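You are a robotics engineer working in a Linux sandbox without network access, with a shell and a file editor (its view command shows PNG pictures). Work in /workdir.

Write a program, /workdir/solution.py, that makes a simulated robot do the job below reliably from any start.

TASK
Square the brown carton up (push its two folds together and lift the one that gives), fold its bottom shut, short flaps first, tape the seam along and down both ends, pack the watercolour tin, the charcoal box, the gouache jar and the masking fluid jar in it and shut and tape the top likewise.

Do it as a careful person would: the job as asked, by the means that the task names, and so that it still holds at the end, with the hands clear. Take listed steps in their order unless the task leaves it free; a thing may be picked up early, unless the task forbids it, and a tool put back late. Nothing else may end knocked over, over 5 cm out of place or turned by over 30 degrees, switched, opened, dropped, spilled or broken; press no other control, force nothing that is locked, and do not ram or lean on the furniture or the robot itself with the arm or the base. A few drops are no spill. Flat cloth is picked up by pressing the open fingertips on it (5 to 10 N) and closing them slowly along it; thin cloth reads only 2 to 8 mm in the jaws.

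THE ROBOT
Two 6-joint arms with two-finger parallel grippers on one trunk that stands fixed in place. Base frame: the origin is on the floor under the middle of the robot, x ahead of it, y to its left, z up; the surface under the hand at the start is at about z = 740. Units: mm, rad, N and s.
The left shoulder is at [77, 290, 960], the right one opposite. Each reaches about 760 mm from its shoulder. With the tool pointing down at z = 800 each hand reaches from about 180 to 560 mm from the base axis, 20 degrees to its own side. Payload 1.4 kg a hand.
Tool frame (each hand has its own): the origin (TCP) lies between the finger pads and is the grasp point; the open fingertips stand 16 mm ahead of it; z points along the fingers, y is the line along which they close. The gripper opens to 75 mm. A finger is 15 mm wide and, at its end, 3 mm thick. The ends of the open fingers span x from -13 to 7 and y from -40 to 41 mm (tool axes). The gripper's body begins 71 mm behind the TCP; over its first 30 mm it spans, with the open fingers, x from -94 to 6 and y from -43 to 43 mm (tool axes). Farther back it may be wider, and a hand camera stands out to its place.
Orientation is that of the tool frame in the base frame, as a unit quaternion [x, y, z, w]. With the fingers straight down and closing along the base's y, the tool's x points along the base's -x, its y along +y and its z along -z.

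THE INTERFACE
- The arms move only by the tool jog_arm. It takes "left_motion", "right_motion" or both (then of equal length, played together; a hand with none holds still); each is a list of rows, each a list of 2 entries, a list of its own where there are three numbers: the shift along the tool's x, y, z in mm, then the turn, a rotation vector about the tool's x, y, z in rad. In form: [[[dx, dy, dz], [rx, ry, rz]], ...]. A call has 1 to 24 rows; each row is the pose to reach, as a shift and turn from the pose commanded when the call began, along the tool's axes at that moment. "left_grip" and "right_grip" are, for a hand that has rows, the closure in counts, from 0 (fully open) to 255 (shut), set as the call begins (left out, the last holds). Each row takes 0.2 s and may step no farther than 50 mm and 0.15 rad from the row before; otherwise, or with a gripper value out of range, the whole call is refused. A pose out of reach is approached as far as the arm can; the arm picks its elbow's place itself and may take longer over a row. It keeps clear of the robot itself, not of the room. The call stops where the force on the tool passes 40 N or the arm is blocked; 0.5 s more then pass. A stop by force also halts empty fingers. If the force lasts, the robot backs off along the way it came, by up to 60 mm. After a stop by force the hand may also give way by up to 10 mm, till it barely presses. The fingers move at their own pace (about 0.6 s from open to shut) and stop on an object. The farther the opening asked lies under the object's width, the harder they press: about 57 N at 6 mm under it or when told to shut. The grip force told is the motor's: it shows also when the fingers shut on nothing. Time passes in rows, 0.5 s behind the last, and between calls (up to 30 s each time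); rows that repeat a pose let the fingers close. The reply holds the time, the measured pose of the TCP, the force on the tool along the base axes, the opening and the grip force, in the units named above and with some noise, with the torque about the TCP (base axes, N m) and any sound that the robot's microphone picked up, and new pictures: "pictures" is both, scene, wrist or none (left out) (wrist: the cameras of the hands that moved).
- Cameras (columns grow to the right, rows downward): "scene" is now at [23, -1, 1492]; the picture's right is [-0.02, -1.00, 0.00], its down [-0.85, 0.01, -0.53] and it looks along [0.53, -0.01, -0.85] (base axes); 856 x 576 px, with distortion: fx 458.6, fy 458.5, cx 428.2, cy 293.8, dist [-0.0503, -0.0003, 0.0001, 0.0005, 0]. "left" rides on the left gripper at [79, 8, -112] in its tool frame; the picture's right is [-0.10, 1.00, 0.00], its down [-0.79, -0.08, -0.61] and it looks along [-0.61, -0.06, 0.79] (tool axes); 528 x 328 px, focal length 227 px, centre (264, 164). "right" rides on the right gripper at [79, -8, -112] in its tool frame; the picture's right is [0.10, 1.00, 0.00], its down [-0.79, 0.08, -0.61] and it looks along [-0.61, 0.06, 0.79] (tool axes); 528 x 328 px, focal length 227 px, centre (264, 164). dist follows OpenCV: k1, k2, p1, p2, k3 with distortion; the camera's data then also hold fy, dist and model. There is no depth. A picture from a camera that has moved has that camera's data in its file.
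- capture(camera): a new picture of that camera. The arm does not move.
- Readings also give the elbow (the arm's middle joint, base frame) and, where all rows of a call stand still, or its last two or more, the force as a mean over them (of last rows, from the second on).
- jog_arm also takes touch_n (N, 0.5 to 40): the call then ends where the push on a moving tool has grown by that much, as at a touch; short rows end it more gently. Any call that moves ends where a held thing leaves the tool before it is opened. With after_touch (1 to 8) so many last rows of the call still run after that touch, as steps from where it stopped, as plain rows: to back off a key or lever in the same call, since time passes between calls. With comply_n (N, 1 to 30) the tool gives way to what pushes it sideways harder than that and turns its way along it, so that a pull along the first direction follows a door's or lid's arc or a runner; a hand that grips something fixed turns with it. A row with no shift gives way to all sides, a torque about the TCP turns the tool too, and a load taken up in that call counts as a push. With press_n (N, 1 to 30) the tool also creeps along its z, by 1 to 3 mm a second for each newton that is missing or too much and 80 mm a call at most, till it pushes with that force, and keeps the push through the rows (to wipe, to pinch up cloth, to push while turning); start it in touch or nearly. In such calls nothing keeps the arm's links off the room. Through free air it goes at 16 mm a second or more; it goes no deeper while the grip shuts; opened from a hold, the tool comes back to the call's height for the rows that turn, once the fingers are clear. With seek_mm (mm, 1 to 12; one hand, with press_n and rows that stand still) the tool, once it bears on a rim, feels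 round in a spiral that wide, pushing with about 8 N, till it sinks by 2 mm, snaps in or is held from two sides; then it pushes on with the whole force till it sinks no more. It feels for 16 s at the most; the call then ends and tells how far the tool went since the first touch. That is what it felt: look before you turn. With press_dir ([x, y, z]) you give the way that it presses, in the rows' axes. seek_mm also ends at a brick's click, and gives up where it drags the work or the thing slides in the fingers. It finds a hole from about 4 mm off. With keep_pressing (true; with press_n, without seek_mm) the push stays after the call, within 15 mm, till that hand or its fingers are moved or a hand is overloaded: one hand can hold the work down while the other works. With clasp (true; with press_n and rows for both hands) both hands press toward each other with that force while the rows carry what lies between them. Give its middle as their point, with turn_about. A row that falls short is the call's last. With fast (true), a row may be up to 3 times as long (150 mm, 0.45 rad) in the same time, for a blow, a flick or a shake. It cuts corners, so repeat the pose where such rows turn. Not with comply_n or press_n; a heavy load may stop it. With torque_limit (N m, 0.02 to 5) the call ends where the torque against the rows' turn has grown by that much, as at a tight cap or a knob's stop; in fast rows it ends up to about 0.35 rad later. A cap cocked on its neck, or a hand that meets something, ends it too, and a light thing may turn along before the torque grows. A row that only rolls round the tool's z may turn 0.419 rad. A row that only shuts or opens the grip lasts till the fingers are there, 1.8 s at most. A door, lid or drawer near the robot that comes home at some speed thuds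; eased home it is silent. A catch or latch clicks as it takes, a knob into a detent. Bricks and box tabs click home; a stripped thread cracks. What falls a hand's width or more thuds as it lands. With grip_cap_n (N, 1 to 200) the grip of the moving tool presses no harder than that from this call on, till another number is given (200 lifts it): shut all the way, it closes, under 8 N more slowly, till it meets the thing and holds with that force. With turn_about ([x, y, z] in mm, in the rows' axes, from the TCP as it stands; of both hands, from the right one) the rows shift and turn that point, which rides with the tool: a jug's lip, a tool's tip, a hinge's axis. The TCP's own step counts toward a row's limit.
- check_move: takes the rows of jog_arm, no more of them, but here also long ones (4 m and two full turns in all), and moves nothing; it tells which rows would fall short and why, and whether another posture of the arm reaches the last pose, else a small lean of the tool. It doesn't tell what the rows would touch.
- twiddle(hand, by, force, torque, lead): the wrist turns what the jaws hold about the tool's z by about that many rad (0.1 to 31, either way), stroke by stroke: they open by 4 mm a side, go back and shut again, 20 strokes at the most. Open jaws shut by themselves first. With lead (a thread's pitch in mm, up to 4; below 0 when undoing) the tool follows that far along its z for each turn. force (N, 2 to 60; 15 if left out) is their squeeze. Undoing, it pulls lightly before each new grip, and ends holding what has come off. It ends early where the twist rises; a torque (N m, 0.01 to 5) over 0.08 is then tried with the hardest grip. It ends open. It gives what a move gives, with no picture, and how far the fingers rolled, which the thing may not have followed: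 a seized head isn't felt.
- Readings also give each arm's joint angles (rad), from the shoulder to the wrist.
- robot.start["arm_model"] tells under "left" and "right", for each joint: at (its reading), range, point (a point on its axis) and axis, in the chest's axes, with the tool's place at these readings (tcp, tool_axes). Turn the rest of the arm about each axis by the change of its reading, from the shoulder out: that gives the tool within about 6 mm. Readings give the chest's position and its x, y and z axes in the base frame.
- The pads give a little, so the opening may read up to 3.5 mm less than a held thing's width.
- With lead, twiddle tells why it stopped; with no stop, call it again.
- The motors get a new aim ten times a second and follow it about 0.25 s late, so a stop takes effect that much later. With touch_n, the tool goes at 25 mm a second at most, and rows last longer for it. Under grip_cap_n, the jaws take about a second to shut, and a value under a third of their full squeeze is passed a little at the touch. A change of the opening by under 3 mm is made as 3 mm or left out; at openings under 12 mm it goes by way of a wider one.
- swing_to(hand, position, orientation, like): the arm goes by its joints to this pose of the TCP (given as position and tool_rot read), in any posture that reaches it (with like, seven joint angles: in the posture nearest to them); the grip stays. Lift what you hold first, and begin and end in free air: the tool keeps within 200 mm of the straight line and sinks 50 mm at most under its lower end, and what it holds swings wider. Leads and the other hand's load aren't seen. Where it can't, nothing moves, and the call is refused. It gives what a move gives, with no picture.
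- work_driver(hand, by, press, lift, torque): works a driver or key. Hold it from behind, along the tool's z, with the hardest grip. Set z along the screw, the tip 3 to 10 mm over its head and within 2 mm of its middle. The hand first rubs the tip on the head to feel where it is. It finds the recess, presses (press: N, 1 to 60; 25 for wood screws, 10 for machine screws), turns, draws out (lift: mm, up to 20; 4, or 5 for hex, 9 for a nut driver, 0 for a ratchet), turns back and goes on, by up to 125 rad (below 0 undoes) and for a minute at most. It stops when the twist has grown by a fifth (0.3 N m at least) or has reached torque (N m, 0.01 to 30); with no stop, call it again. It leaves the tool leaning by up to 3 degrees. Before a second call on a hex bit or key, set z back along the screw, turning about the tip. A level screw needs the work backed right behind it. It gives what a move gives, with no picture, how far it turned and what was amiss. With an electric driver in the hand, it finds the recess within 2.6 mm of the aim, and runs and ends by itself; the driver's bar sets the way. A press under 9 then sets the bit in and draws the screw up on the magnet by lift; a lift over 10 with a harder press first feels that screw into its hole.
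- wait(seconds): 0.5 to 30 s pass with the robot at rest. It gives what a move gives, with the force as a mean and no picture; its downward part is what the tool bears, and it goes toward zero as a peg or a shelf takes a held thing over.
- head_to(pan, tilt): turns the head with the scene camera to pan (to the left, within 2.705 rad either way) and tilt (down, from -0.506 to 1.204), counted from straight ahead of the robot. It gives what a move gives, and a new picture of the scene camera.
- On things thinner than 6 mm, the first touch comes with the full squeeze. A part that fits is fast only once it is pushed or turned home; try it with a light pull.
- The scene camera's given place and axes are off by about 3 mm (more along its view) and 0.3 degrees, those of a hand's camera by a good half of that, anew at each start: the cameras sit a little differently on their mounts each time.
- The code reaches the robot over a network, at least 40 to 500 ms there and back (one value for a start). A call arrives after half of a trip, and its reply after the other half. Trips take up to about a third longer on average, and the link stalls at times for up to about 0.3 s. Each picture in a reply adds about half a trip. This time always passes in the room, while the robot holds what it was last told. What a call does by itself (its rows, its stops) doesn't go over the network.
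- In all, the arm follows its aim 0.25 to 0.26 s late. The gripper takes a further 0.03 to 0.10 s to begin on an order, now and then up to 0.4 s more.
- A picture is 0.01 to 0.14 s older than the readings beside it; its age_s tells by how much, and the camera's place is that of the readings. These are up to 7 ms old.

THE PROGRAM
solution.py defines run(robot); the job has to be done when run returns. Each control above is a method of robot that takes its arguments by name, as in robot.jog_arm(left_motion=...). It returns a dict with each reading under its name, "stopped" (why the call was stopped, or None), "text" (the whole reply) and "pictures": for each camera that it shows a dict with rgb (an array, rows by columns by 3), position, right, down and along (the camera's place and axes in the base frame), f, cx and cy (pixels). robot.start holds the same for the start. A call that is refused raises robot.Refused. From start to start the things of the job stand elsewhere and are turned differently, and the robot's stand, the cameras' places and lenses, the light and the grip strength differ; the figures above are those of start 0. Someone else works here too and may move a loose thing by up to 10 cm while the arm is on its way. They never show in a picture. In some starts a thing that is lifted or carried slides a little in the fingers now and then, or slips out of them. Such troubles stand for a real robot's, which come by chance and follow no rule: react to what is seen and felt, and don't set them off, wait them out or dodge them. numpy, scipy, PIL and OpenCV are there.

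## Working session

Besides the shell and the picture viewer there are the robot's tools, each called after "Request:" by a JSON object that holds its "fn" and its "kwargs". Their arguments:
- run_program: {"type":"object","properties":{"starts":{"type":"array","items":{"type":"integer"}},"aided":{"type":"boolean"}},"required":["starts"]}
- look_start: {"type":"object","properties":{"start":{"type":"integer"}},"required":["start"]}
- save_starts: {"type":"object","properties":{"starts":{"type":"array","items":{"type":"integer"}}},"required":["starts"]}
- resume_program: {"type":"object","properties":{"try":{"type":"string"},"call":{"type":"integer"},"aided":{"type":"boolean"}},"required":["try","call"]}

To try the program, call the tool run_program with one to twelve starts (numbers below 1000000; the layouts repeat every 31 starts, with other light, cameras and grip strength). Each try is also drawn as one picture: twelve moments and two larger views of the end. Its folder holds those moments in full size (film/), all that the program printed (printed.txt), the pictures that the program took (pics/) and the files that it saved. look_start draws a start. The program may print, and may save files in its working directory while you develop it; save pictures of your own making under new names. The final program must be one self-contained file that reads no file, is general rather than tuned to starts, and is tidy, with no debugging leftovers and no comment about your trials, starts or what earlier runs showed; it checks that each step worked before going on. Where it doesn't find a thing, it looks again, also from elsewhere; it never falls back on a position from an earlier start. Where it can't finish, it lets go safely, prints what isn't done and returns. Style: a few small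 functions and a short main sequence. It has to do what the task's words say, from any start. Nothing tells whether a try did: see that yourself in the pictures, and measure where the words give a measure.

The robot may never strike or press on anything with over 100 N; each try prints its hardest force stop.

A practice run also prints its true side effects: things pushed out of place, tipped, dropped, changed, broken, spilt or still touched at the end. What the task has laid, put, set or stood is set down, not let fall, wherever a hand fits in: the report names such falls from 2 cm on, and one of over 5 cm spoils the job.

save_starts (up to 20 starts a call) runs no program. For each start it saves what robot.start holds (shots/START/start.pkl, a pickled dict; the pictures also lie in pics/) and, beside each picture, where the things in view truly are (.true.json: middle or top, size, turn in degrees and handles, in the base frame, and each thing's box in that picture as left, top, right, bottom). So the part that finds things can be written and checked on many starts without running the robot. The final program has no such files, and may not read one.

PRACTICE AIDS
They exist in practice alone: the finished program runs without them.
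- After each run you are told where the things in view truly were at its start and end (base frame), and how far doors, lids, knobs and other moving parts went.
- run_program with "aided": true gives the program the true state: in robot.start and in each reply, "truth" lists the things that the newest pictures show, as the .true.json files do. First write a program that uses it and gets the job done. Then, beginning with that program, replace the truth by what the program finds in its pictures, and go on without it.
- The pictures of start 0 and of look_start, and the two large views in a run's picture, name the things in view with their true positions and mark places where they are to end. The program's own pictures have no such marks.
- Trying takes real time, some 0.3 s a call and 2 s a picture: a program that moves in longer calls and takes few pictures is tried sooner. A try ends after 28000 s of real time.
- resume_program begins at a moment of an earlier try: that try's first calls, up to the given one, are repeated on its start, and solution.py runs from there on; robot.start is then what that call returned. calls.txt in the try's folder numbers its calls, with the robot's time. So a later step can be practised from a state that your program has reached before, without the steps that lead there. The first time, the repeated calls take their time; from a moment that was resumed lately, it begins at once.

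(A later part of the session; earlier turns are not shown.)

Request:
{"fn": "run_program", "kwargs": {"starts": [16,21,18,345,348,519,522,523,524,525,526,513], "aided": true}}

```text
start 16: the program ran to its end; ended at 1313 s after 789 calls; force stops 0; side effects: none; picture: runs/087_start16/film.png
truly, at the start (base frame, mm): brown carton middle [496.0, -183.0, 742.0], turned -72.0 degrees; watercolour tin middle [490.0, -14.0, 751.0], turned 95.0 degrees; brown carton inside top [454.0, -197.0, 813.0], turned -72.0 degrees; charcoal box middle [480.0, 101.0, 753.0], turned -146.0 degrees; gouache jar middle [584.0, 68.0, 761.0], turned -14.0 degrees; masking fluid jar middle [687.0, 111.0, 761.0], turned -32.0 degrees; brown carton left bottom flap middle [409.0, -181.0, 748.0], turned to 0.0 degrees (shut 90.0, open 0.0); brown carton front bottom flap middle [415.0, -210.0, 742.0], turned to 0.0 degrees (shut 90.0, open 0.0); brown carton left wall middle [487.0, -154.0, 748.0], turned to 2.0 degrees (shut 90.0, open 0.0); brown carton back bottom flap middle [459.0, -343.0, 751.0], turned to 0.0 degrees (shut 90.0, open 0.0); brown carton back wall middle [541.0, -316.0, 751.0], turned to 178.0 degrees (shut 90.0, open 0.0); brown carton left top flap middle [565.0, -128.0, 748.0], turned to 0.0 degrees (shut 90.0, open 0.0); brown carton front top flap middle [578.0, -156.0, 742.0], turned to 0.0 degrees (shut 90.0, open 0.0); brown carton back top flap middle [623.0, -288.0, 751.0], turned to 0.0 degrees (shut 90.0, open 0.0)
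truly, at the end (base frame, mm): frame side middle [472.0, -804.0, 827.0], turned -90.0 degrees; frame side middle [472.0, -871.0, 827.0], turned 90.0 degrees; wooden holder middle [472.0, -837.0, 753.0], turned -90.0 degrees
truly, parts that move: brown carton left bottom flap turns from 90 (shut) to 0 (open) degrees: 0 at the start, 0 to 164.1 on the way, 89.7 at the end; brown carton front bottom flap turns from 90 (shut) to 0 (open) degrees: 0 at the start, 0 to 90.4 on the way, 90 at the end; brown carton left wall turns from 90 (shut) to 0 (open) degrees: 2 at the start, 2 to 135 on the way, 87.2 at the end; brown carton back bottom flap turns from 90 (shut) to 0 (open) degrees: 0 at the start, 0 to 90.4 on the way, 90 at the end; brown carton back wall turns from 90 (shut) to 0 (open) degrees: 178 at the start, 45 to 178 on the way, 92.8 at the end; brown carton left top flap turns from 90 (shut) to 0 (open) degrees: 0 at the start, -113.6 to 161.3 on the way, 90 at the end; brown carton front top flap turns from 90 (shut) to 0 (open) degrees: 0 at the start, -2.4 to 90.3 on the way, 90.3 at the end; brown carton back top flap turns from 90 (shut) to 0 (open) degrees: 0 at the start, -0.7 to 90.4 on the way, 90 at the end
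DONE cpu 66

start 21: the program ran to its end; ended at 1521 s after 836 calls; force stops 0; side effects: none; picture: runs/087_start21/film.png
truly, at the start (base frame, mm): watercolour tin middle [463.0, 86.0, 751.0], turned -104.0 degrees; brown carton inside top [465.0, -111.0, 813.0], turned -94.0 degrees; charcoal box middle [330.0, 95.0, 753.0], turned 14.0 degrees; gouache jar middle [623.0, 57.0, 761.0], turned -134.0 degrees; masking fluid jar middle [468.0, 174.0, 761.0], turned -171.0 degrees; brown carton back bottom flap middle [414.0, -248.0, 751.0], turned to 0.0 degrees (shut 90.0, open 0.0); brown carton front bottom flap middle [423.0, -108.0, 742.0], turned to 0.0 degrees (shut 90.0, open 0.0); brown carton left bottom flap middle [429.0, -79.0, 748.0], turned to 0.0 degrees (shut 90.0, open 0.0); brown carton back wall middle [500.0, -254.0, 751.0], turned to 178.0 degrees (shut 90.0, open 0.0); brown carton left wall middle [511.0, -84.0, 748.0], turned to 2.0 degrees (shut 90.0, open 0.0); brown carton back top flap middle [586.0, -260.0, 751.0], turned to 0.0 degrees (shut 90.0, open 0.0); brown carton front top flap middle [596.0, -120.0, 742.0], turned to 0.0 degrees (shut 90.0, open 0.0); brown carton left top flap middle [594.0, -90.0, 748.0], turned to 0.0 degrees (shut 90.0, open 0.0); red tape gun middle [486.0, -451.0, 769.0], turned 28.0 degrees
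truly, at the end (base frame, mm): charcoal box middle [398.0, -74.0, 760.0], turned -127.0 degrees; frame side middle [372.0, -754.0, 827.0], turned -90.0 degrees; frame side middle [372.0, -821.0, 827.0], turned 90.0 degrees; wooden holder middle [372.0, -788.0, 753.0], turned -90.0 degrees; red tape gun middle [487.0, -452.0, 769.0], turned 27.0 degrees; glazing sheet middle [525.0, -780.0, 808.0], turned -90.0 degrees
truly, parts that move: brown carton back bottom flap turns from 90 (shut) to 0 (open) degrees: 0 at the start, 0 to 90.4 on the way, 90 at the end; brown carton front bottom flap turns from 90 (shut) to 0 (open) degrees: 0 at the start, 0 to 90.4 on the way, 90.1 at the end; brown carton left bottom flap turns from 90 (shut) to 0 (open) degrees: 0 at the start, 0 to 163.1 on the way, 89.7 at the end; brown carton back wall turns from 90 (shut) to 0 (open) degrees: 178 at the start, 45 to 178 on the way, 92.7 at the end; brown carton left wall turns from 90 (shut) to 0 (open) degrees: 2 at the start, 2 to 135 on the way, 87.3 at the end; brown carton back top flap turns from 90 (shut) to 0 (open) degrees: 0 at the start, -1.3 to 90.4 on the way, 90.1 at the end; brown carton front top flap turns from 90 (shut) to 0 (open) degrees: 0 at the start, -1.1 to 90.4 on the way, 90.3 at the end; brown carton left top flap turns from 90 (shut) to 0 (open) degrees: 0 at the start, -117 to 161.6 on the way, 90.4 at the end
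DONE cpu 94

start 18: the program ran to its end; ended at 442 s after 286 calls; force stops 0; side effects: none; picture: runs/087_start18/film.png
truly, at the start (base frame, mm): watercolour tin middle [519.0, 40.0, 751.0], turned 143.0 degrees; brown carton inside top [472.0, -197.0, 813.0], turned -109.0 degrees; charcoal box middle [413.0, 44.0, 753.0], turned 3.0 degrees; gouache jar middle [636.0, 61.0, 761.0], turned 46.0 degrees; masking fluid jar middle [615.0, 139.0, 761.0], turned 103.0 degrees; brown carton front bottom flap middle [432.0, -183.0, 742.0], turned to 0.0 degrees (shut 90.0, open 0.0); brown carton left bottom flap middle [446.0, -156.0, 748.0], turned to 0.0 degrees (shut 90.0, open 0.0); brown carton back bottom flap middle [387.0, -316.0, 751.0], turned to 0.0 degrees (shut 90.0, open 0.0); brown carton left wall middle [524.0, -183.0, 748.0], turned to 2.0 degrees (shut 90.0, open 0.0); brown carton back wall middle [468.0, -344.0, 751.0], turned to 178.0 degrees (shut 90.0, open 0.0); brown carton left top flap middle [602.0, -210.0, 748.0], turned to 0.0 degrees (shut 90.0, open 0.0); brown carton front top flap middle [596.0, -239.0, 742.0], turned to 0.0 degrees (shut 90.0, open 0.0); brown carton back top flap middle [550.0, -372.0, 751.0], turned to 0.0 degrees (shut 90.0, open 0.0)
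truly, at the end (base frame, mm): brown carton inside top [415.0, -131.0, 906.0], turned -34.0 degrees; frame side middle [472.0, -804.0, 827.0], turned -90.0 degrees; wooden holder middle [472.0, -837.0, 753.0], turned -90.0 degrees
truly, parts that move: brown carton front bottom flap turns from 90 (shut) to 0 (open) degrees: 0 at the start, 0 to 90.3 on the way, 53.2 at the end; brown carton left bottom flap turns from 90 (shut) to 0 (open) degrees: 0 at the start, 0 to 162.9 on the way, 90.1 at the end; brown carton back bottom flap turns from 90 (shut) to 0 (open) degrees: 0 at the start, 0 to 90.3 on the way, 53.2 at the end; brown carton left wall turns from 90 (shut) to 0 (open) degrees: 2 at the start, 2 to 135 on the way, 87.2 at the end; brown carton back wall turns from 90 (shut) to 0 (open) degrees: 178 at the start, 45 to 178 on the way, 92.8 at the end; brown carton left top flap turns from 90 (shut) to 0 (open) degrees: 0 at the start, -1.2 to 2 on the way, -1 at the end; brown carton front top flap turns from 90 (shut) to 0 (open) degrees: 0 at the start, -1.8 to 0.7 on the way, 0.6 at the end; brown carton back top flap turns from 90 (shut) to 0 (open) degrees: 0 at the start, 0 to 3.9 on the way, 1.8 at the end
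ERR Trouble('no hand can move the tape gun') ['experiment:2210', 'job:2205', 'attempt:2010', 'tape_seam:1870', 'take_gun:1753', 'approach:907', 'choose:1750', 'park_gun:1743', 'move_thing:1179', 'appr cpu 30

start 345: the program ran to its end; ended at 627 s after 376 calls; force stops 0; side effects: none; picture: runs/087_start345/film.png
truly, at the start (base frame, mm): brown carton middle [482.0, -230.0, 742.0], turned -90.0 degrees; watercolour tin middle [411.0, 2.0, 751.0], turned 138.0 degrees; brown carton inside top [437.0, -230.0, 813.0], turned -90.0 degrees; charcoal box middle [556.0, -67.0, 753.0], turned 43.0 degrees; gouache jar middle [544.0, 108.0, 761.0], turned -131.0 degrees; masking fluid jar middle [659.0, -42.0, 761.0], turned -160.0 degrees; brown carton back bottom flap middle [396.0, -370.0, 751.0], turned to 0.0 degrees (shut 90.0, open 0.0); brown carton back wall middle [482.0, -370.0, 751.0], turned to 178.0 degrees (shut 90.0, open 0.0); brown carton front bottom flap middle [396.0, -230.0, 742.0], turned to 0.0 degrees (shut 90.0, open 0.0); brown carton left bottom flap middle [400.0, -200.0, 748.0], turned to 0.0 degrees (shut 90.0, open 0.0); brown carton left wall middle [482.0, -200.0, 748.0], turned to 2.0 degrees (shut 90.0, open 0.0); brown carton back top flap middle [568.0, -370.0, 751.0], turned to 0.0 degrees (shut 90.0, open 0.0); brown carton front top flap middle [568.0, -230.0, 742.0], turned to 0.0 degrees (shut 90.0, open 0.0); brown carton left top flap middle [564.0, -200.0, 748.0], turned to 0.0 degrees (shut 90.0, open 0.0); red tape gun middle [516.0, -616.0, 769.0], turned 10.0 degrees
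truly, at the end (base frame, mm): brown carton inside top [411.0, -129.0, 906.0], turned -32.0 degrees; frame side middle [422.0, -854.0, 827.0], turned -90.0 degrees; frame side middle [422.0, -921.0, 827.0], turned 90.0 degrees; wooden holder middle [422.0, -888.0, 753.0], turned -90.0 degrees
truly, parts that move: brown carton back bottom flap turns from 90 (shut) to 0 (open) degrees: 0 at the start, -1.5 to 90.4 on the way, 90.3 at the end; brown carton back wall turns from 90 (shut) to 0 (open) degrees: 178 at the start, 45 to 178 on the way, 92.8 at the end; brown carton front bottom flap turns from 90 (shut) to 0 (open) degrees: 0 at the start, -1.6 to 90.4 on the way, 90.3 at the end; brown carton left bottom flap turns from 90 (shut) to 0 (open) degrees: 0 at the start, 0 to 164.3 on the way, 90.9 at the end; brown carton left wall turns from 90 (shut) to 0 (open) degrees: 2 at the start, 2 to 135 on the way, 87.2 at the end; brown carton back top flap turns from 90 (shut) to 0 (open) degrees: 0 at the start, -1.3 to 1.2 on the way, -0 at the end; brown carton front top flap turns from 90 (shut) to 0 (open) degrees: 0 at the start, -1.6 to 2.9 on the way, 0.6 at the end; brown carton left top flap turns from 90 (shut) to 0 (open) degrees: 0 at the start, 0 to 1.4 on the way, 1.1 at the end
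ERR Trouble("the tape gun can't be found") ['experiment:2210', 'job:2205', 'attempt:2010', 'tape_seam:1870', 'take_gun:1753', 'approach:907', 'choose:1750', 'park_gun:1743', 'move_thing:1179', 'approa cpu 38

start 348: the program ran to its end; ended at 605 s after 364 calls; force stops 0; side effects: none; picture: runs/087_start348/film.png
truly, at the start (base frame, mm): watercolour tin middle [401.0, -51.0, 751.0], turned -63.0 degrees; brown carton inside top [344.0, -230.0, 813.0], turned -98.0 degrees; charcoal box middle [334.0, 54.0, 753.0], turned 101.0 degrees; gouache jar middle [620.0, 69.0, 761.0], turned -119.0 degrees; masking fluid jar middle [539.0, 11.0, 761.0], turned 151.0 degrees; brown carton left bottom flap middle [311.0, -195.0, 748.0], turned to 0.0 degrees (shut 90.0, open 0.0); brown carton front bottom flap middle [302.0, -224.0, 742.0], turned to 0.0 degrees (shut 90.0, open 0.0); brown carton left wall middle [392.0, -207.0, 748.0], turned to 2.0 degrees (shut 90.0, open 0.0); brown carton back bottom flap middle [282.0, -363.0, 751.0], turned to 0.0 degrees (shut 90.0, open 0.0); brown carton back wall middle [367.0, -375.0, 751.0], turned to 178.0 degrees (shut 90.0, open 0.0); brown carton left top flap middle [474.0, -219.0, 748.0], turned to 0.0 degrees (shut 90.0, open 0.0); brown carton front top flap middle [473.0, -249.0, 742.0], turned to 0.0 degrees (shut 90.0, open 0.0); brown carton back top flap middle [453.0, -388.0, 751.0], turned to 0.0 degrees (shut 90.0, open 0.0)
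truly, at the end (base frame, mm): brown carton inside top [409.0, -131.0, 906.0], turned -31.0 degrees; frame side middle [372.0, -854.0, 827.0], turned -90.0 degrees; frame side middle [372.0, -921.0, 827.0], turned 90.0 degrees; wooden holder middle [372.0, -888.0, 753.0], turned -90.0 degrees
truly, parts that move: brown carton left bottom flap turns from 90 (shut) to 0 (open) degrees: 0 at the start, 0 to 165 on the way, 90.7 at the end; brown carton front bottom flap turns from 90 (shut) to 0 (open) degrees: 0 at the start, 0 to 90.4 on the way, 90.3 at the end; brown carton left wall turns from 90 (shut) to 0 (open) degrees: 2 at the start, 2 to 135 on the way, 87.2 at the end; brown carton back bottom flap turns from 90 (shut) to 0 (open) degrees: 0 at the start, 0 to 90.4 on the way, 90.3 at the end; brown carton back wall turns from 90 (shut) to 0 (open) degrees: 178 at the start, 45 to 178 on the way, 92.8 at the end; brown carton left top flap turns from 90 (shut) to 0 (open) degrees: 0 at the start, 0 to 1.4 on the way, 1.1 at the end; brown carton front top flap turns from 90 (shut) to 0 (open) degrees: 0 at the start, -1.3 to 2 on the way, 0.7 at the end; brown carton back top flap turns from 90 (shut) to 0 (open) degrees: 0 at the start, -0.5 to 1.5 on the way, 0.7 at the end
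ERR Trouble("the tape gun can't be found") ['experiment:2210', 'job:2205', 'attempt:2010', 'tape_seam:1870', 'take_gun:1753', 'approach:914', 'find:899'] cpu 31

start 519: the program ran to its end; ended at 1250 s after 805 calls; force stops 0; side effects: none; picture: runs/087_start519/film.png
truly, at the start (base frame, mm): watercolour tin middle [421.0, 26.0, 751.0], turned -104.0 degrees; brown carton inside top [476.0, -145.0, 813.0], turned -109.0 degrees; charcoal box middle [434.0, 170.0, 753.0], turned -88.0 degrees; gouache jar middle [537.0, 68.0, 761.0], turned -62.0 degrees; masking fluid jar middle [549.0, 199.0, 761.0], turned 154.0 degrees; brown carton front bottom flap middle [437.0, -132.0, 742.0], turned to 0.0 degrees (shut 90.0, open 0.0); brown carton left bottom flap middle [450.0, -104.0, 748.0], turned to 0.0 degrees (shut 90.0, open 0.0); brown carton back bottom flap middle [391.0, -264.0, 751.0], turned to 0.0 degrees (shut 90.0, open 0.0); brown carton left wall middle [528.0, -131.0, 748.0], turned to 2.0 degrees (shut 90.0, open 0.0); brown carton back wall middle [472.0, -292.0, 751.0], turned to 178.0 degrees (shut 90.0, open 0.0); brown carton left top flap middle [606.0, -158.0, 748.0], turned to 0.0 degrees (shut 90.0, open 0.0); brown carton front top flap middle [600.0, -188.0, 742.0], turned to 0.0 degrees (shut 90.0, open 0.0); brown carton back top flap middle [554.0, -320.0, 751.0], turned to 0.0 degrees (shut 90.0, open 0.0)
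truly, at the end (base frame, mm): charcoal box middle [399.0, -155.0, 760.0], turned 53.0 degrees; frame side middle [472.0, -754.0, 827.0], turned -90.0 degrees; frame side middle [472.0, -821.0, 827.0], turned 90.0 degrees; wooden holder middle [472.0, -788.0, 753.0], turned -90.0 degrees
truly, parts that move: brown carton front bottom flap turns from 90 (shut) to 0 (open) degrees: 0 at the start, 0 to 90.3 on the way, 90 at the end; brown carton left bottom flap turns from 90 (shut) to 0 (open) degrees: 0 at the start, 0 to 164.6 on the way, 89.7 at the end; brown carton back bottom flap turns from 90 (shut) to 0 (open) degrees: 0 at the start, 0 to 90.3 on the way, 90 at the end; brown carton left wall turns from 90 (shut) to 0 (open) degrees: 2 at the start, 2 to 135 on the way, 87.2 at the end; brown carton back wall turns from 90 (shut) to 0 (open) degrees: 178 at the start, 45 to 178 on the way, 92.8 at the end; brown carton left top flap turns from 90 (shut) to 0 (open) degrees: 0 at the start, -114.5 to 161.1 on the way, 90 at the end; brown carton front top flap turns from 90 (shut) to 0 (open) degrees: 0 at the start, -8.1 to 90.3 on the way, 90.3 at the end; brown carton back top flap turns from 90 (shut) to 0 (open) degrees: 0 at the start, -1.4 to 90.4 on the way, 90.1 at the end
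DONE cpu 72

start 522: the program ran to its end; ended at 1191 s after 747 calls; force stops 0; side effects: none; picture: runs/087_start522/film.png
truly, at the start (base frame, mm): watercolour tin middle [426.0, 112.0, 751.0], turned 55.0 degrees; brown carton inside top [481.0, -69.0, 813.0], turned -121.0 degrees; charcoal box middle [301.0, 169.0, 753.0], turned -164.0 degrees; gouache jar middle [584.0, 148.0, 761.0], turned -58.0 degrees; masking fluid jar middle [407.0, 221.0, 761.0], turned 148.0 degrees; brown carton back bottom flap middle [374.0, -168.0, 751.0], turned to 0.0 degrees (shut 90.0, open 0.0); brown carton right bottom flap middle [362.0, -196.0, 744.0], turned to -0.0 degrees (shut 90.0, open 0.0); brown carton front bottom flap middle [445.0, -48.0, 742.0], turned to 0.0 degrees (shut 90.0, open 0.0); brown carton left bottom flap middle [464.0, -24.0, 748.0], turned to 0.0 degrees (shut 90.0, open 0.0); brown carton back wall middle [449.0, -212.0, 751.0], turned to 178.0 degrees (shut 90.0, open 0.0); brown carton left wall middle [535.0, -66.0, 748.0], turned to 2.0 degrees (shut 90.0, open 0.0); brown carton back top flap middle [523.0, -256.0, 751.0], turned to 0.0 degrees (shut 90.0, open 0.0); brown carton front top flap middle [594.0, -135.0, 742.0], turned to 0.0 degrees (shut 90.0, open 0.0); brown carton left top flap middle [606.0, -107.0, 748.0], turned to 0.0 degrees (shut 90.0, open 0.0)
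truly, at the end (base frame, mm): frame side middle [372.0, -704.0, 827.0], turned -90.0 degrees; frame side middle [372.0, -771.0, 827.0], turned 90.0 degrees; wooden holder middle [372.0, -737.0, 753.0], turned -90.0 degrees; red tape gun middle [445.0, -460.0, 769.0], turned 1.0 degrees; glazing sheet middle [525.0, -730.0, 808.0], turned -90.0 degrees; small picture middle [585.0, -730.0, 808.0], turned -90.0 degrees; slotted stand middle [557.0, -730.0, 754.0], turned -90.0 degrees
truly, parts that move: brown carton back bottom flap turns from 90 (shut) to 0 (open) degrees: 0 at the start, 0 to 90.3 on the way, 90 at the end; brown carton right bottom flap turns from 90 (shut) to 0 (open) degrees: -0 at the start, -0 to 162.2 on the way, 89.7 at the end; brown carton front bottom flap turns from 90 (shut) to 0 (open) degrees: 0 at the start, 0 to 90.4 on the way, 90 at the end; brown carton left bottom flap turns from 90 (shut) to 0 (open) degrees: 0 at the start, 0 to 163.6 on the way, 89.7 at the end; brown carton back wall turns from 90 (shut) to 0 (open) degrees: 178 at the start, 45 to 178 on the way, 92.7 at the end; brown carton left wall turns from 90 (shut) to 0 (open) degrees: 2 at the start, 2 to 135 on the way, 87.3 at the end; brown carton back top flap turns from 90 (shut) to 0 (open) degrees: 0 at the start, -0.5 to 90.4 on the way, 90.1 at the end; brown carton front top flap turns from 90 (shut) to 0 (open) degrees: 0 at the start, -1.4 to 90.3 on the way, 90.3 at the end
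DONE cpu 66

start 523: the program ran to its end; ended at 1399 s after 784 calls; force stops 0; side effects: none; picture: runs/087_start523/film.png
truly, at the start (base frame, mm): brown carton middle [511.0, -27.0, 742.0], turned -99.0 degrees; watercolour tin middle [401.0, 261.0, 751.0], turned 52.0 degrees; brown carton inside top [467.0, -21.0, 813.0], turned -99.0 degrees; charcoal box middle [662.0, 229.0, 753.0], turned -99.0 degrees; gouache jar middle [543.0, 241.0, 761.0], turned -160.0 degrees; masking fluid jar middle [499.0, 330.0, 761.0], turned 160.0 degrees; brown carton back bottom flap middle [405.0, -153.0, 751.0], turned to 0.0 degrees (shut 90.0, open 0.0); brown carton front bottom flap middle [426.0, -14.0, 742.0], turned to 0.0 degrees (shut 90.0, open 0.0); brown carton left bottom flap middle [434.0, 15.0, 748.0], turned to 0.0 degrees (shut 90.0, open 0.0); brown carton back wall middle [490.0, -166.0, 751.0], turned to 178.0 degrees (shut 90.0, open 0.0); brown carton left wall middle [516.0, 2.0, 748.0], turned to 2.0 degrees (shut 90.0, open 0.0); brown carton back top flap middle [576.0, -179.0, 751.0], turned to 0.0 degrees (shut 90.0, open 0.0); brown carton left top flap middle [597.0, -10.0, 748.0], turned to 0.0 degrees (shut 90.0, open 0.0); brown carton front top flap middle [597.0, -40.0, 742.0], turned to 0.0 degrees (shut 90.0, open 0.0)
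truly, at the end (base frame, mm): frame side middle [422.0, -654.0, 827.0], turned -90.0 degrees; frame side middle [422.0, -721.0, 827.0], turned 90.0 degrees; wooden holder middle [422.0, -687.0, 753.0], turned -90.0 degrees; glazing sheet middle [575.0, -680.0, 808.0], turned -90.0 degrees; red tape gun middle [513.0, -419.0, 769.0], turned 9.0 degrees
truly, parts that move: brown carton back bottom flap turns from 90 (shut) to 0 (open) degrees: 0 at the start, 0 to 90.4 on the way, 90 at the end; brown carton front bottom flap turns from 90 (shut) to 0 (open) degrees: 0 at the start, 0 to 90.4 on the way, 90 at the end; brown carton left bottom flap turns from 90 (shut) to 0 (open) degrees: 0 at the start, 0 to 164.4 on the way, 89.7 at the end; brown carton back wall turns from 90 (shut) to 0 (open) degrees: 178 at the start, 45 to 178 on the way, 92.7 at the end; brown carton left wall turns from 90 (shut) to 0 (open) degrees: 2 at the start, 2 to 135 on the way, 87.3 at the end; brown carton back top flap turns from 90 (shut) to 0 (open) degrees: 0 at the start, -1.4 to 90.4 on the way, 90.2 at the end; brown carton left top flap turns from 90 (shut) to 0 (open) degrees: 0 at the start, -116 to 162.4 on the way, 90.4 at the end; brown carton front top flap turns from 90 (shut) to 0 (open) degrees: 0 at the start, -1 to 90.4 on the way, 90.3 at the end
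DONE cpu 68

start 524: the program ran to its end; ended at 1581 s after 981 calls; force stops 0; side effects: none; picture: runs/087_start524/film.png
truly, at the start (base frame, mm): brown carton middle [359.0, -49.0, 742.0], turned -113.0 degrees; watercolour tin middle [405.0, 167.0, 751.0], turned -110.0 degrees; brown carton inside top [318.0, -32.0, 813.0], turned -113.0 degrees; charcoal box middle [283.0, 213.0, 753.0], turned -156.0 degrees; gouache jar middle [521.0, 62.0, 761.0], turned 105.0 degrees; masking fluid jar middle [554.0, 148.0, 761.0], turned 13.0 degrees; brown carton front bottom flap middle [279.0, -16.0, 742.0], turned to 0.0 degrees (shut 90.0, open 0.0); brown carton left bottom flap middle [294.0, 10.0, 748.0], turned to 0.0 degrees (shut 90.0, open 0.0); brown carton back bottom flap middle [226.0, -145.0, 751.0], turned to 0.0 degrees (shut 90.0, open 0.0); brown carton left wall middle [371.0, -21.0, 748.0], turned to 2.0 degrees (shut 90.0, open 0.0); brown carton back wall middle [305.0, -178.0, 751.0], turned to 178.0 degrees (shut 90.0, open 0.0); brown carton left top flap middle [447.0, -53.0, 748.0], turned to 0.0 degrees (shut 90.0, open 0.0); brown carton front top flap middle [439.0, -82.0, 742.0], turned to 0.0 degrees (shut 90.0, open 0.0); brown carton back top flap middle [385.0, -212.0, 751.0], turned to 0.0 degrees (shut 90.0, open 0.0)
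truly, at the end (base frame, mm): brown carton front top flap middle [456.0, -59.0, 843.0], turned to 90.3 degrees (shut 90.0, open 0.0); red tape gun middle [448.0, -431.0, 769.0], turned 144.0 degrees; brown carton back top flap middle [416.0, -120.0, 843.0], turned to 89.6 degrees (shut 90.0, open 0.0); brown carton back wall middle [394.0, -148.0, 792.0], turned to 92.5 degrees (shut 90.0, open 0.0); carton leaflet middle [698.0, -126.0, 873.0], turned -96.0 degrees; glazing sheet middle [474.0, -731.0, 808.0], turned -90.0 degrees; frame side middle [322.0, -704.0, 827.0], turned -90.0 degrees; small picture middle [535.0, -730.0, 808.0], turned -90.0 degrees; slotted stand middle [507.0, -730.0, 754.0], turned -90.0 degrees; wooden holder middle [322.0, -737.0, 753.0], turned -90.0 degrees; frame side middle [322.0, -771.0, 827.0], turned 90.0 degrees
truly, parts that move: brown carton front bottom flap turns from 90 (shut) to 0 (open) degrees: 0 at the start, 0 to 90.4 on the way, 90.1 at the end; brown carton left bottom flap turns from 90 (shut) to 0 (open) degrees: 0 at the start, 0 to 163.5 on the way, 89.7 at the end; brown carton back bottom flap turns from 90 (shut) to 0 (open) degrees: 0 at the start, 0 to 90.3 on the way, 90 at the end; brown carton left wall turns from 90 (shut) to 0 (open) degrees: 2 at the start, 2 to 135 on the way, 87.5 at the end; brown carton back wall turns from 90 (shut) to 0 (open) degrees: 178 at the start, 45 to 178 on the way, 92.5 at the end; brown carton left top flap turns from 90 (shut) to 0 (open) degrees: 0 at the start, -115.8 to 161.6 on the way, 90 at the end; brown carton front top flap turns from 90 (shut) to 0 (open) degrees: 0 at the start, -1.7 to 90.3 on the way, 90.3 at the end; brown carton back top flap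 turns from 90 (shut) to 0 (open) degrees: 0 at the start, -1.5 to 90.4 on the way, 89.6 at the end
ERR Trouble('a move ended early: stopped in row 12 (right hand): the held thing left the tool; the commanded pose is now the measured one') ['experiment:2210', 'job:2205', 'attempt:2010', 'tape_seam:1 cpu 83

start 525: the program ran to its end; ended at 1290 s after 818 calls; force stops 0; side effects: none; picture: runs/087_start525/film.png
truly, at the start (base frame, mm): brown carton middle [424.0, -136.0, 742.0], turned -55.0 degrees; watercolour tin middle [379.0, 74.0, 751.0], turned -19.0 degrees; brown carton inside top [388.0, -162.0, 813.0], turned -55.0 degrees; charcoal box middle [500.0, 85.0, 753.0], turned -69.0 degrees; gouache jar middle [505.0, 186.0, 761.0], turned -91.0 degrees; masking fluid jar middle [422.0, 186.0, 761.0], turned 106.0 degrees; brown carton left bottom flap middle [340.0, -159.0, 748.0], turned to 0.0 degrees (shut 90.0, open 0.0); brown carton front bottom flap middle [354.0, -186.0, 742.0], turned to 0.0 degrees (shut 90.0, open 0.0); brown carton left wall middle [407.0, -111.0, 748.0], turned to 2.0 degrees (shut 90.0, open 0.0); brown carton left top flap middle [475.0, -64.0, 748.0], turned to 0.0 degrees (shut 90.0, open 0.0); brown carton back bottom flap middle [434.0, -300.0, 751.0], turned to 0.0 degrees (shut 90.0, open 0.0); brown carton front top flap middle [495.0, -86.0, 742.0], turned to 0.0 degrees (shut 90.0, open 0.0); brown carton back wall middle [505.0, -250.0, 751.0], turned to 178.0 degrees (shut 90.0, open 0.0); brown carton back top flap middle [576.0, -201.0, 751.0], turned to 0.0 degrees (shut 90.0, open 0.0); red tape gun middle [496.0, -550.0, 769.0], turned 20.0 degrees
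truly, at the end (base frame, mm): frame side middle [422.0, -754.0, 827.0], turned -90.0 degrees; frame side middle [422.0, -821.0, 827.0], turned 90.0 degrees; wooden holder middle [422.0, -788.0, 753.0], turned -90.0 degrees; red tape gun middle [496.0, -552.0, 769.0], turned 19.0 degrees; glazing sheet middle [575.0, -780.0, 808.0], turned -90.0 degrees
truly, parts that move: brown carton left bottom flap turns from 90 (shut) to 0 (open) degrees: 0 at the start, 0 to 163.1 on the way, 89.7 at the end; brown carton front bottom flap turns from 90 (shut) to 0 (open) degrees: 0 at the start, 0 to 90.4 on the way, 90 at the end; brown carton left wall turns from 90 (shut) to 0 (open) degrees: 2 at the start, 2 to 135 on the way, 87.9 at the end; brown carton left top flap turns from 90 (shut) to 0 (open) degrees: 0 at the start, -114.8 to 161.6 on the way, 90.2 at the end; brown carton back bottom flap turns from 90 (shut) to 0 (open) degrees: 0 at the start, 0 to 90.3 on the way, 90 at the end; brown carton front top flap turns from 90 (shut) to 0 (open) degrees: 0 at the start, -1.6 to 90.4 on the way, 90.3 at the end; brown carton back wall turns from 90 (shut) to 0 (open) degrees: 178 at the start, 45 to 178 on the way, 92.1 at the end; brown carton back top flap turns from 90 (shut) to 0 (open) degrees: 0 at the start, -0.9 to 90.4 on the way, 90.1 at the end
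DONE cpu 69

start 526: the program ran to its end; ended at 1200 s after 768 calls; force stops 0; side effects: none; picture: runs/087_start526/film.png
truly, at the start (base frame, mm): brown carton middle [552.0, -204.0, 742.0], turned -106.0 degrees; watercolour tin middle [428.0, 28.0, 751.0], turned -4.0 degrees; brown carton inside top [509.0, -192.0, 813.0], turned -106.0 degrees; charcoal box middle [635.0, 84.0, 753.0], turned 107.0 degrees; gouache jar middle [531.0, 120.0, 761.0], turned 71.0 degrees; masking fluid jar middle [642.0, -19.0, 761.0], turned -164.0 degrees; brown carton back bottom flap middle [430.0, -315.0, 751.0], turned to 0.0 degrees (shut 90.0, open 0.0); brown carton front bottom flap middle [469.0, -181.0, 742.0], turned to 0.0 degrees (shut 90.0, open 0.0); brown carton left bottom flap middle [481.0, -153.0, 748.0], turned to 0.0 degrees (shut 90.0, open 0.0); brown carton back wall middle [513.0, -339.0, 751.0], turned to 178.0 degrees (shut 90.0, open 0.0); brown carton left wall middle [560.0, -175.0, 748.0], turned to 2.0 degrees (shut 90.0, open 0.0); brown carton back top flap middle [596.0, -363.0, 751.0], turned to 0.0 degrees (shut 90.0, open 0.0); brown carton front top flap middle [635.0, -228.0, 742.0], turned to 0.0 degrees (shut 90.0, open 0.0); brown carton left top flap middle [639.0, -198.0, 748.0], turned to 0.0 degrees (shut 90.0, open 0.0)
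truly, at the end (base frame, mm): frame side middle [472.0, -804.0, 827.0], turned -90.0 degrees; frame side middle [472.0, -871.0, 827.0], turned 90.0 degrees; wooden holder middle [472.0, -837.0, 753.0], turned -90.0 degrees
truly, parts that move: brown carton back bottom flap turns from 90 (shut) to 0 (open) degrees: 0 at the start, 0 to 90.3 on the way, 90 at the end; brown carton front bottom flap turns from 90 (shut) to 0 (open) degrees: 0 at the start, -0.1 to 90.3 on the way, 90 at the end; brown carton left bottom flap turns from 90 (shut) to 0 (open) degrees: 0 at the start, 0 to 163.3 on the way, 89.7 at the end; brown carton back wall turns from 90 (shut) to 0 (open) degrees: 178 at the start, 45 to 178 on the way, 92.8 at the end; brown carton left wall turns from 90 (shut) to 0 (open) degrees: 2 at the start, 2 to 135 on the way, 87.2 at the end; brown carton back top flap turns from 90 (shut) to 0 (open) degrees: 0 at the start, -1.4 to 90.4 on the way, 90.1 at the end; brown carton front top flap turns from 90 (shut) to 0 (open) degrees: 0 at the start, -2.7 to 90.3 on the way, 90.3 at the end; brown carton left top flap turns from 90 (shut) to 0 (open) degrees: 0 at the start, -115.2 to 160.6 on the way, 90.1 at the end
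DONE cpu 61

start 513: the program ran to its end; ended at 844 s after 505 calls; force stops 0; side effects: none; picture: runs/087_start513/film.png
truly, at the start (base frame, mm): brown carton middle [369.0, -176.0, 742.0], turned -98.0 degrees; watercolour tin middle [335.0, 19.0, 751.0], turned -8.0 degrees; brown carton inside top [325.0, -169.0, 813.0], turned -98.0 degrees; charcoal box middle [338.0, 126.0, 753.0], turned -88.0 degrees; gouache jar middle [551.0, -5.0, 761.0], turned -170.0 degrees; masking fluid jar middle [501.0, 92.0, 761.0], turned -116.0 degrees; brown carton back bottom flap middle [263.0, -302.0, 751.0], turned to 0.0 degrees (shut 90.0, open 0.0); brown carton back wall middle [349.0, -314.0, 751.0], turned to 178.0 degrees (shut 90.0, open 0.0); brown carton front bottom flap middle [283.0, -163.0, 742.0], turned to 0.0 degrees (shut 90.0, open 0.0); brown carton left bottom flap middle [291.0, -134.0, 748.0], turned to 0.0 degrees (shut 90.0, open 0.0); brown carton left wall middle [373.0, -146.0, 748.0], turned to 2.0 degrees (shut 90.0, open 0.0); brown carton back top flap middle [434.0, -327.0, 751.0], turned to 0.0 degrees (shut 90.0, open 0.0); brown carton front top flap middle [454.0, -188.0, 742.0], turned to 0.0 degrees (shut 90.0, open 0.0); brown carton left top flap middle [455.0, -158.0, 748.0], turned to 0.0 degrees (shut 90.0, open 0.0); red tape gun middle [483.0, -509.0, 769.0], turned 15.0 degrees
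truly, at the end (base frame, mm): watercolour tin middle [321.0, 92.0, 751.0], turned -78.0 degrees; charcoal box middle [324.0, 162.0, 753.0], turned -86.0 degrees; brown carton back wall middle [377.0, -119.0, 793.0], turned to 92.7 degrees (shut 90.0, open 0.0); red tape gun middle [433.0, -512.0, 769.0], turned 60.0 degrees; frame side middle [372.0, -804.0, 827.0], turned -90.0 degrees; frame side middle [372.0, -871.0, 827.0], turned 90.0 degrees; wooden holder middle [372.0, -837.0, 753.0], turned -90.0 degrees; glazing sheet middle [525.0, -830.0, 808.0], turned -90.0 degrees
truly, parts that move: brown carton back bottom flap turns from 90 (shut) to 0 (open) degrees: 0 at the start, 0 to 90.3 on the way, 89.9 at the end; brown carton back wall turns from 90 (shut) to 0 (open) degrees: 178 at the start, 45 to 178 on the way, 92.7 at the end; brown carton front bottom flap turns from 90 (shut) to 0 (open) degrees: 0 at the start, 0 to 90.4 on the way, 90.1 at the end; brown carton left bottom flap turns from 90 (shut) to 0 (open) degrees: 0 at the start, 0 to 163.7 on the way, 89.8 at the end; brown carton left wall turns from 90 (shut) to 0 (open) degrees: 2 at the start, 2 to 135 on the way, 87.3 at the end; brown carton back top flap turns from 90 (shut) to 0 (open) degrees: 0 at the start, -0.5 to 4.2 on the way, -0.5 at the end; brown carton front top flap turns from 90 (shut) to 0 (open) degrees: 0 at the start, -1.6 to 4.6 on the way, 0.1 at the end; brown carton left top flap turns from 90 (shut) to 0 (open) degrees: 0 at the start, -116 to 0.8 on the way, -58.9 at the end
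ERR Trouble('a move ended early: left hand out of reach, approached as far as the arm can') ['experiment:2210', 'job:2205', 'attempt:2010', 'pack:1951', 'approach:907', 'choose:1938', 'move_thing:1180 cpu 57
```

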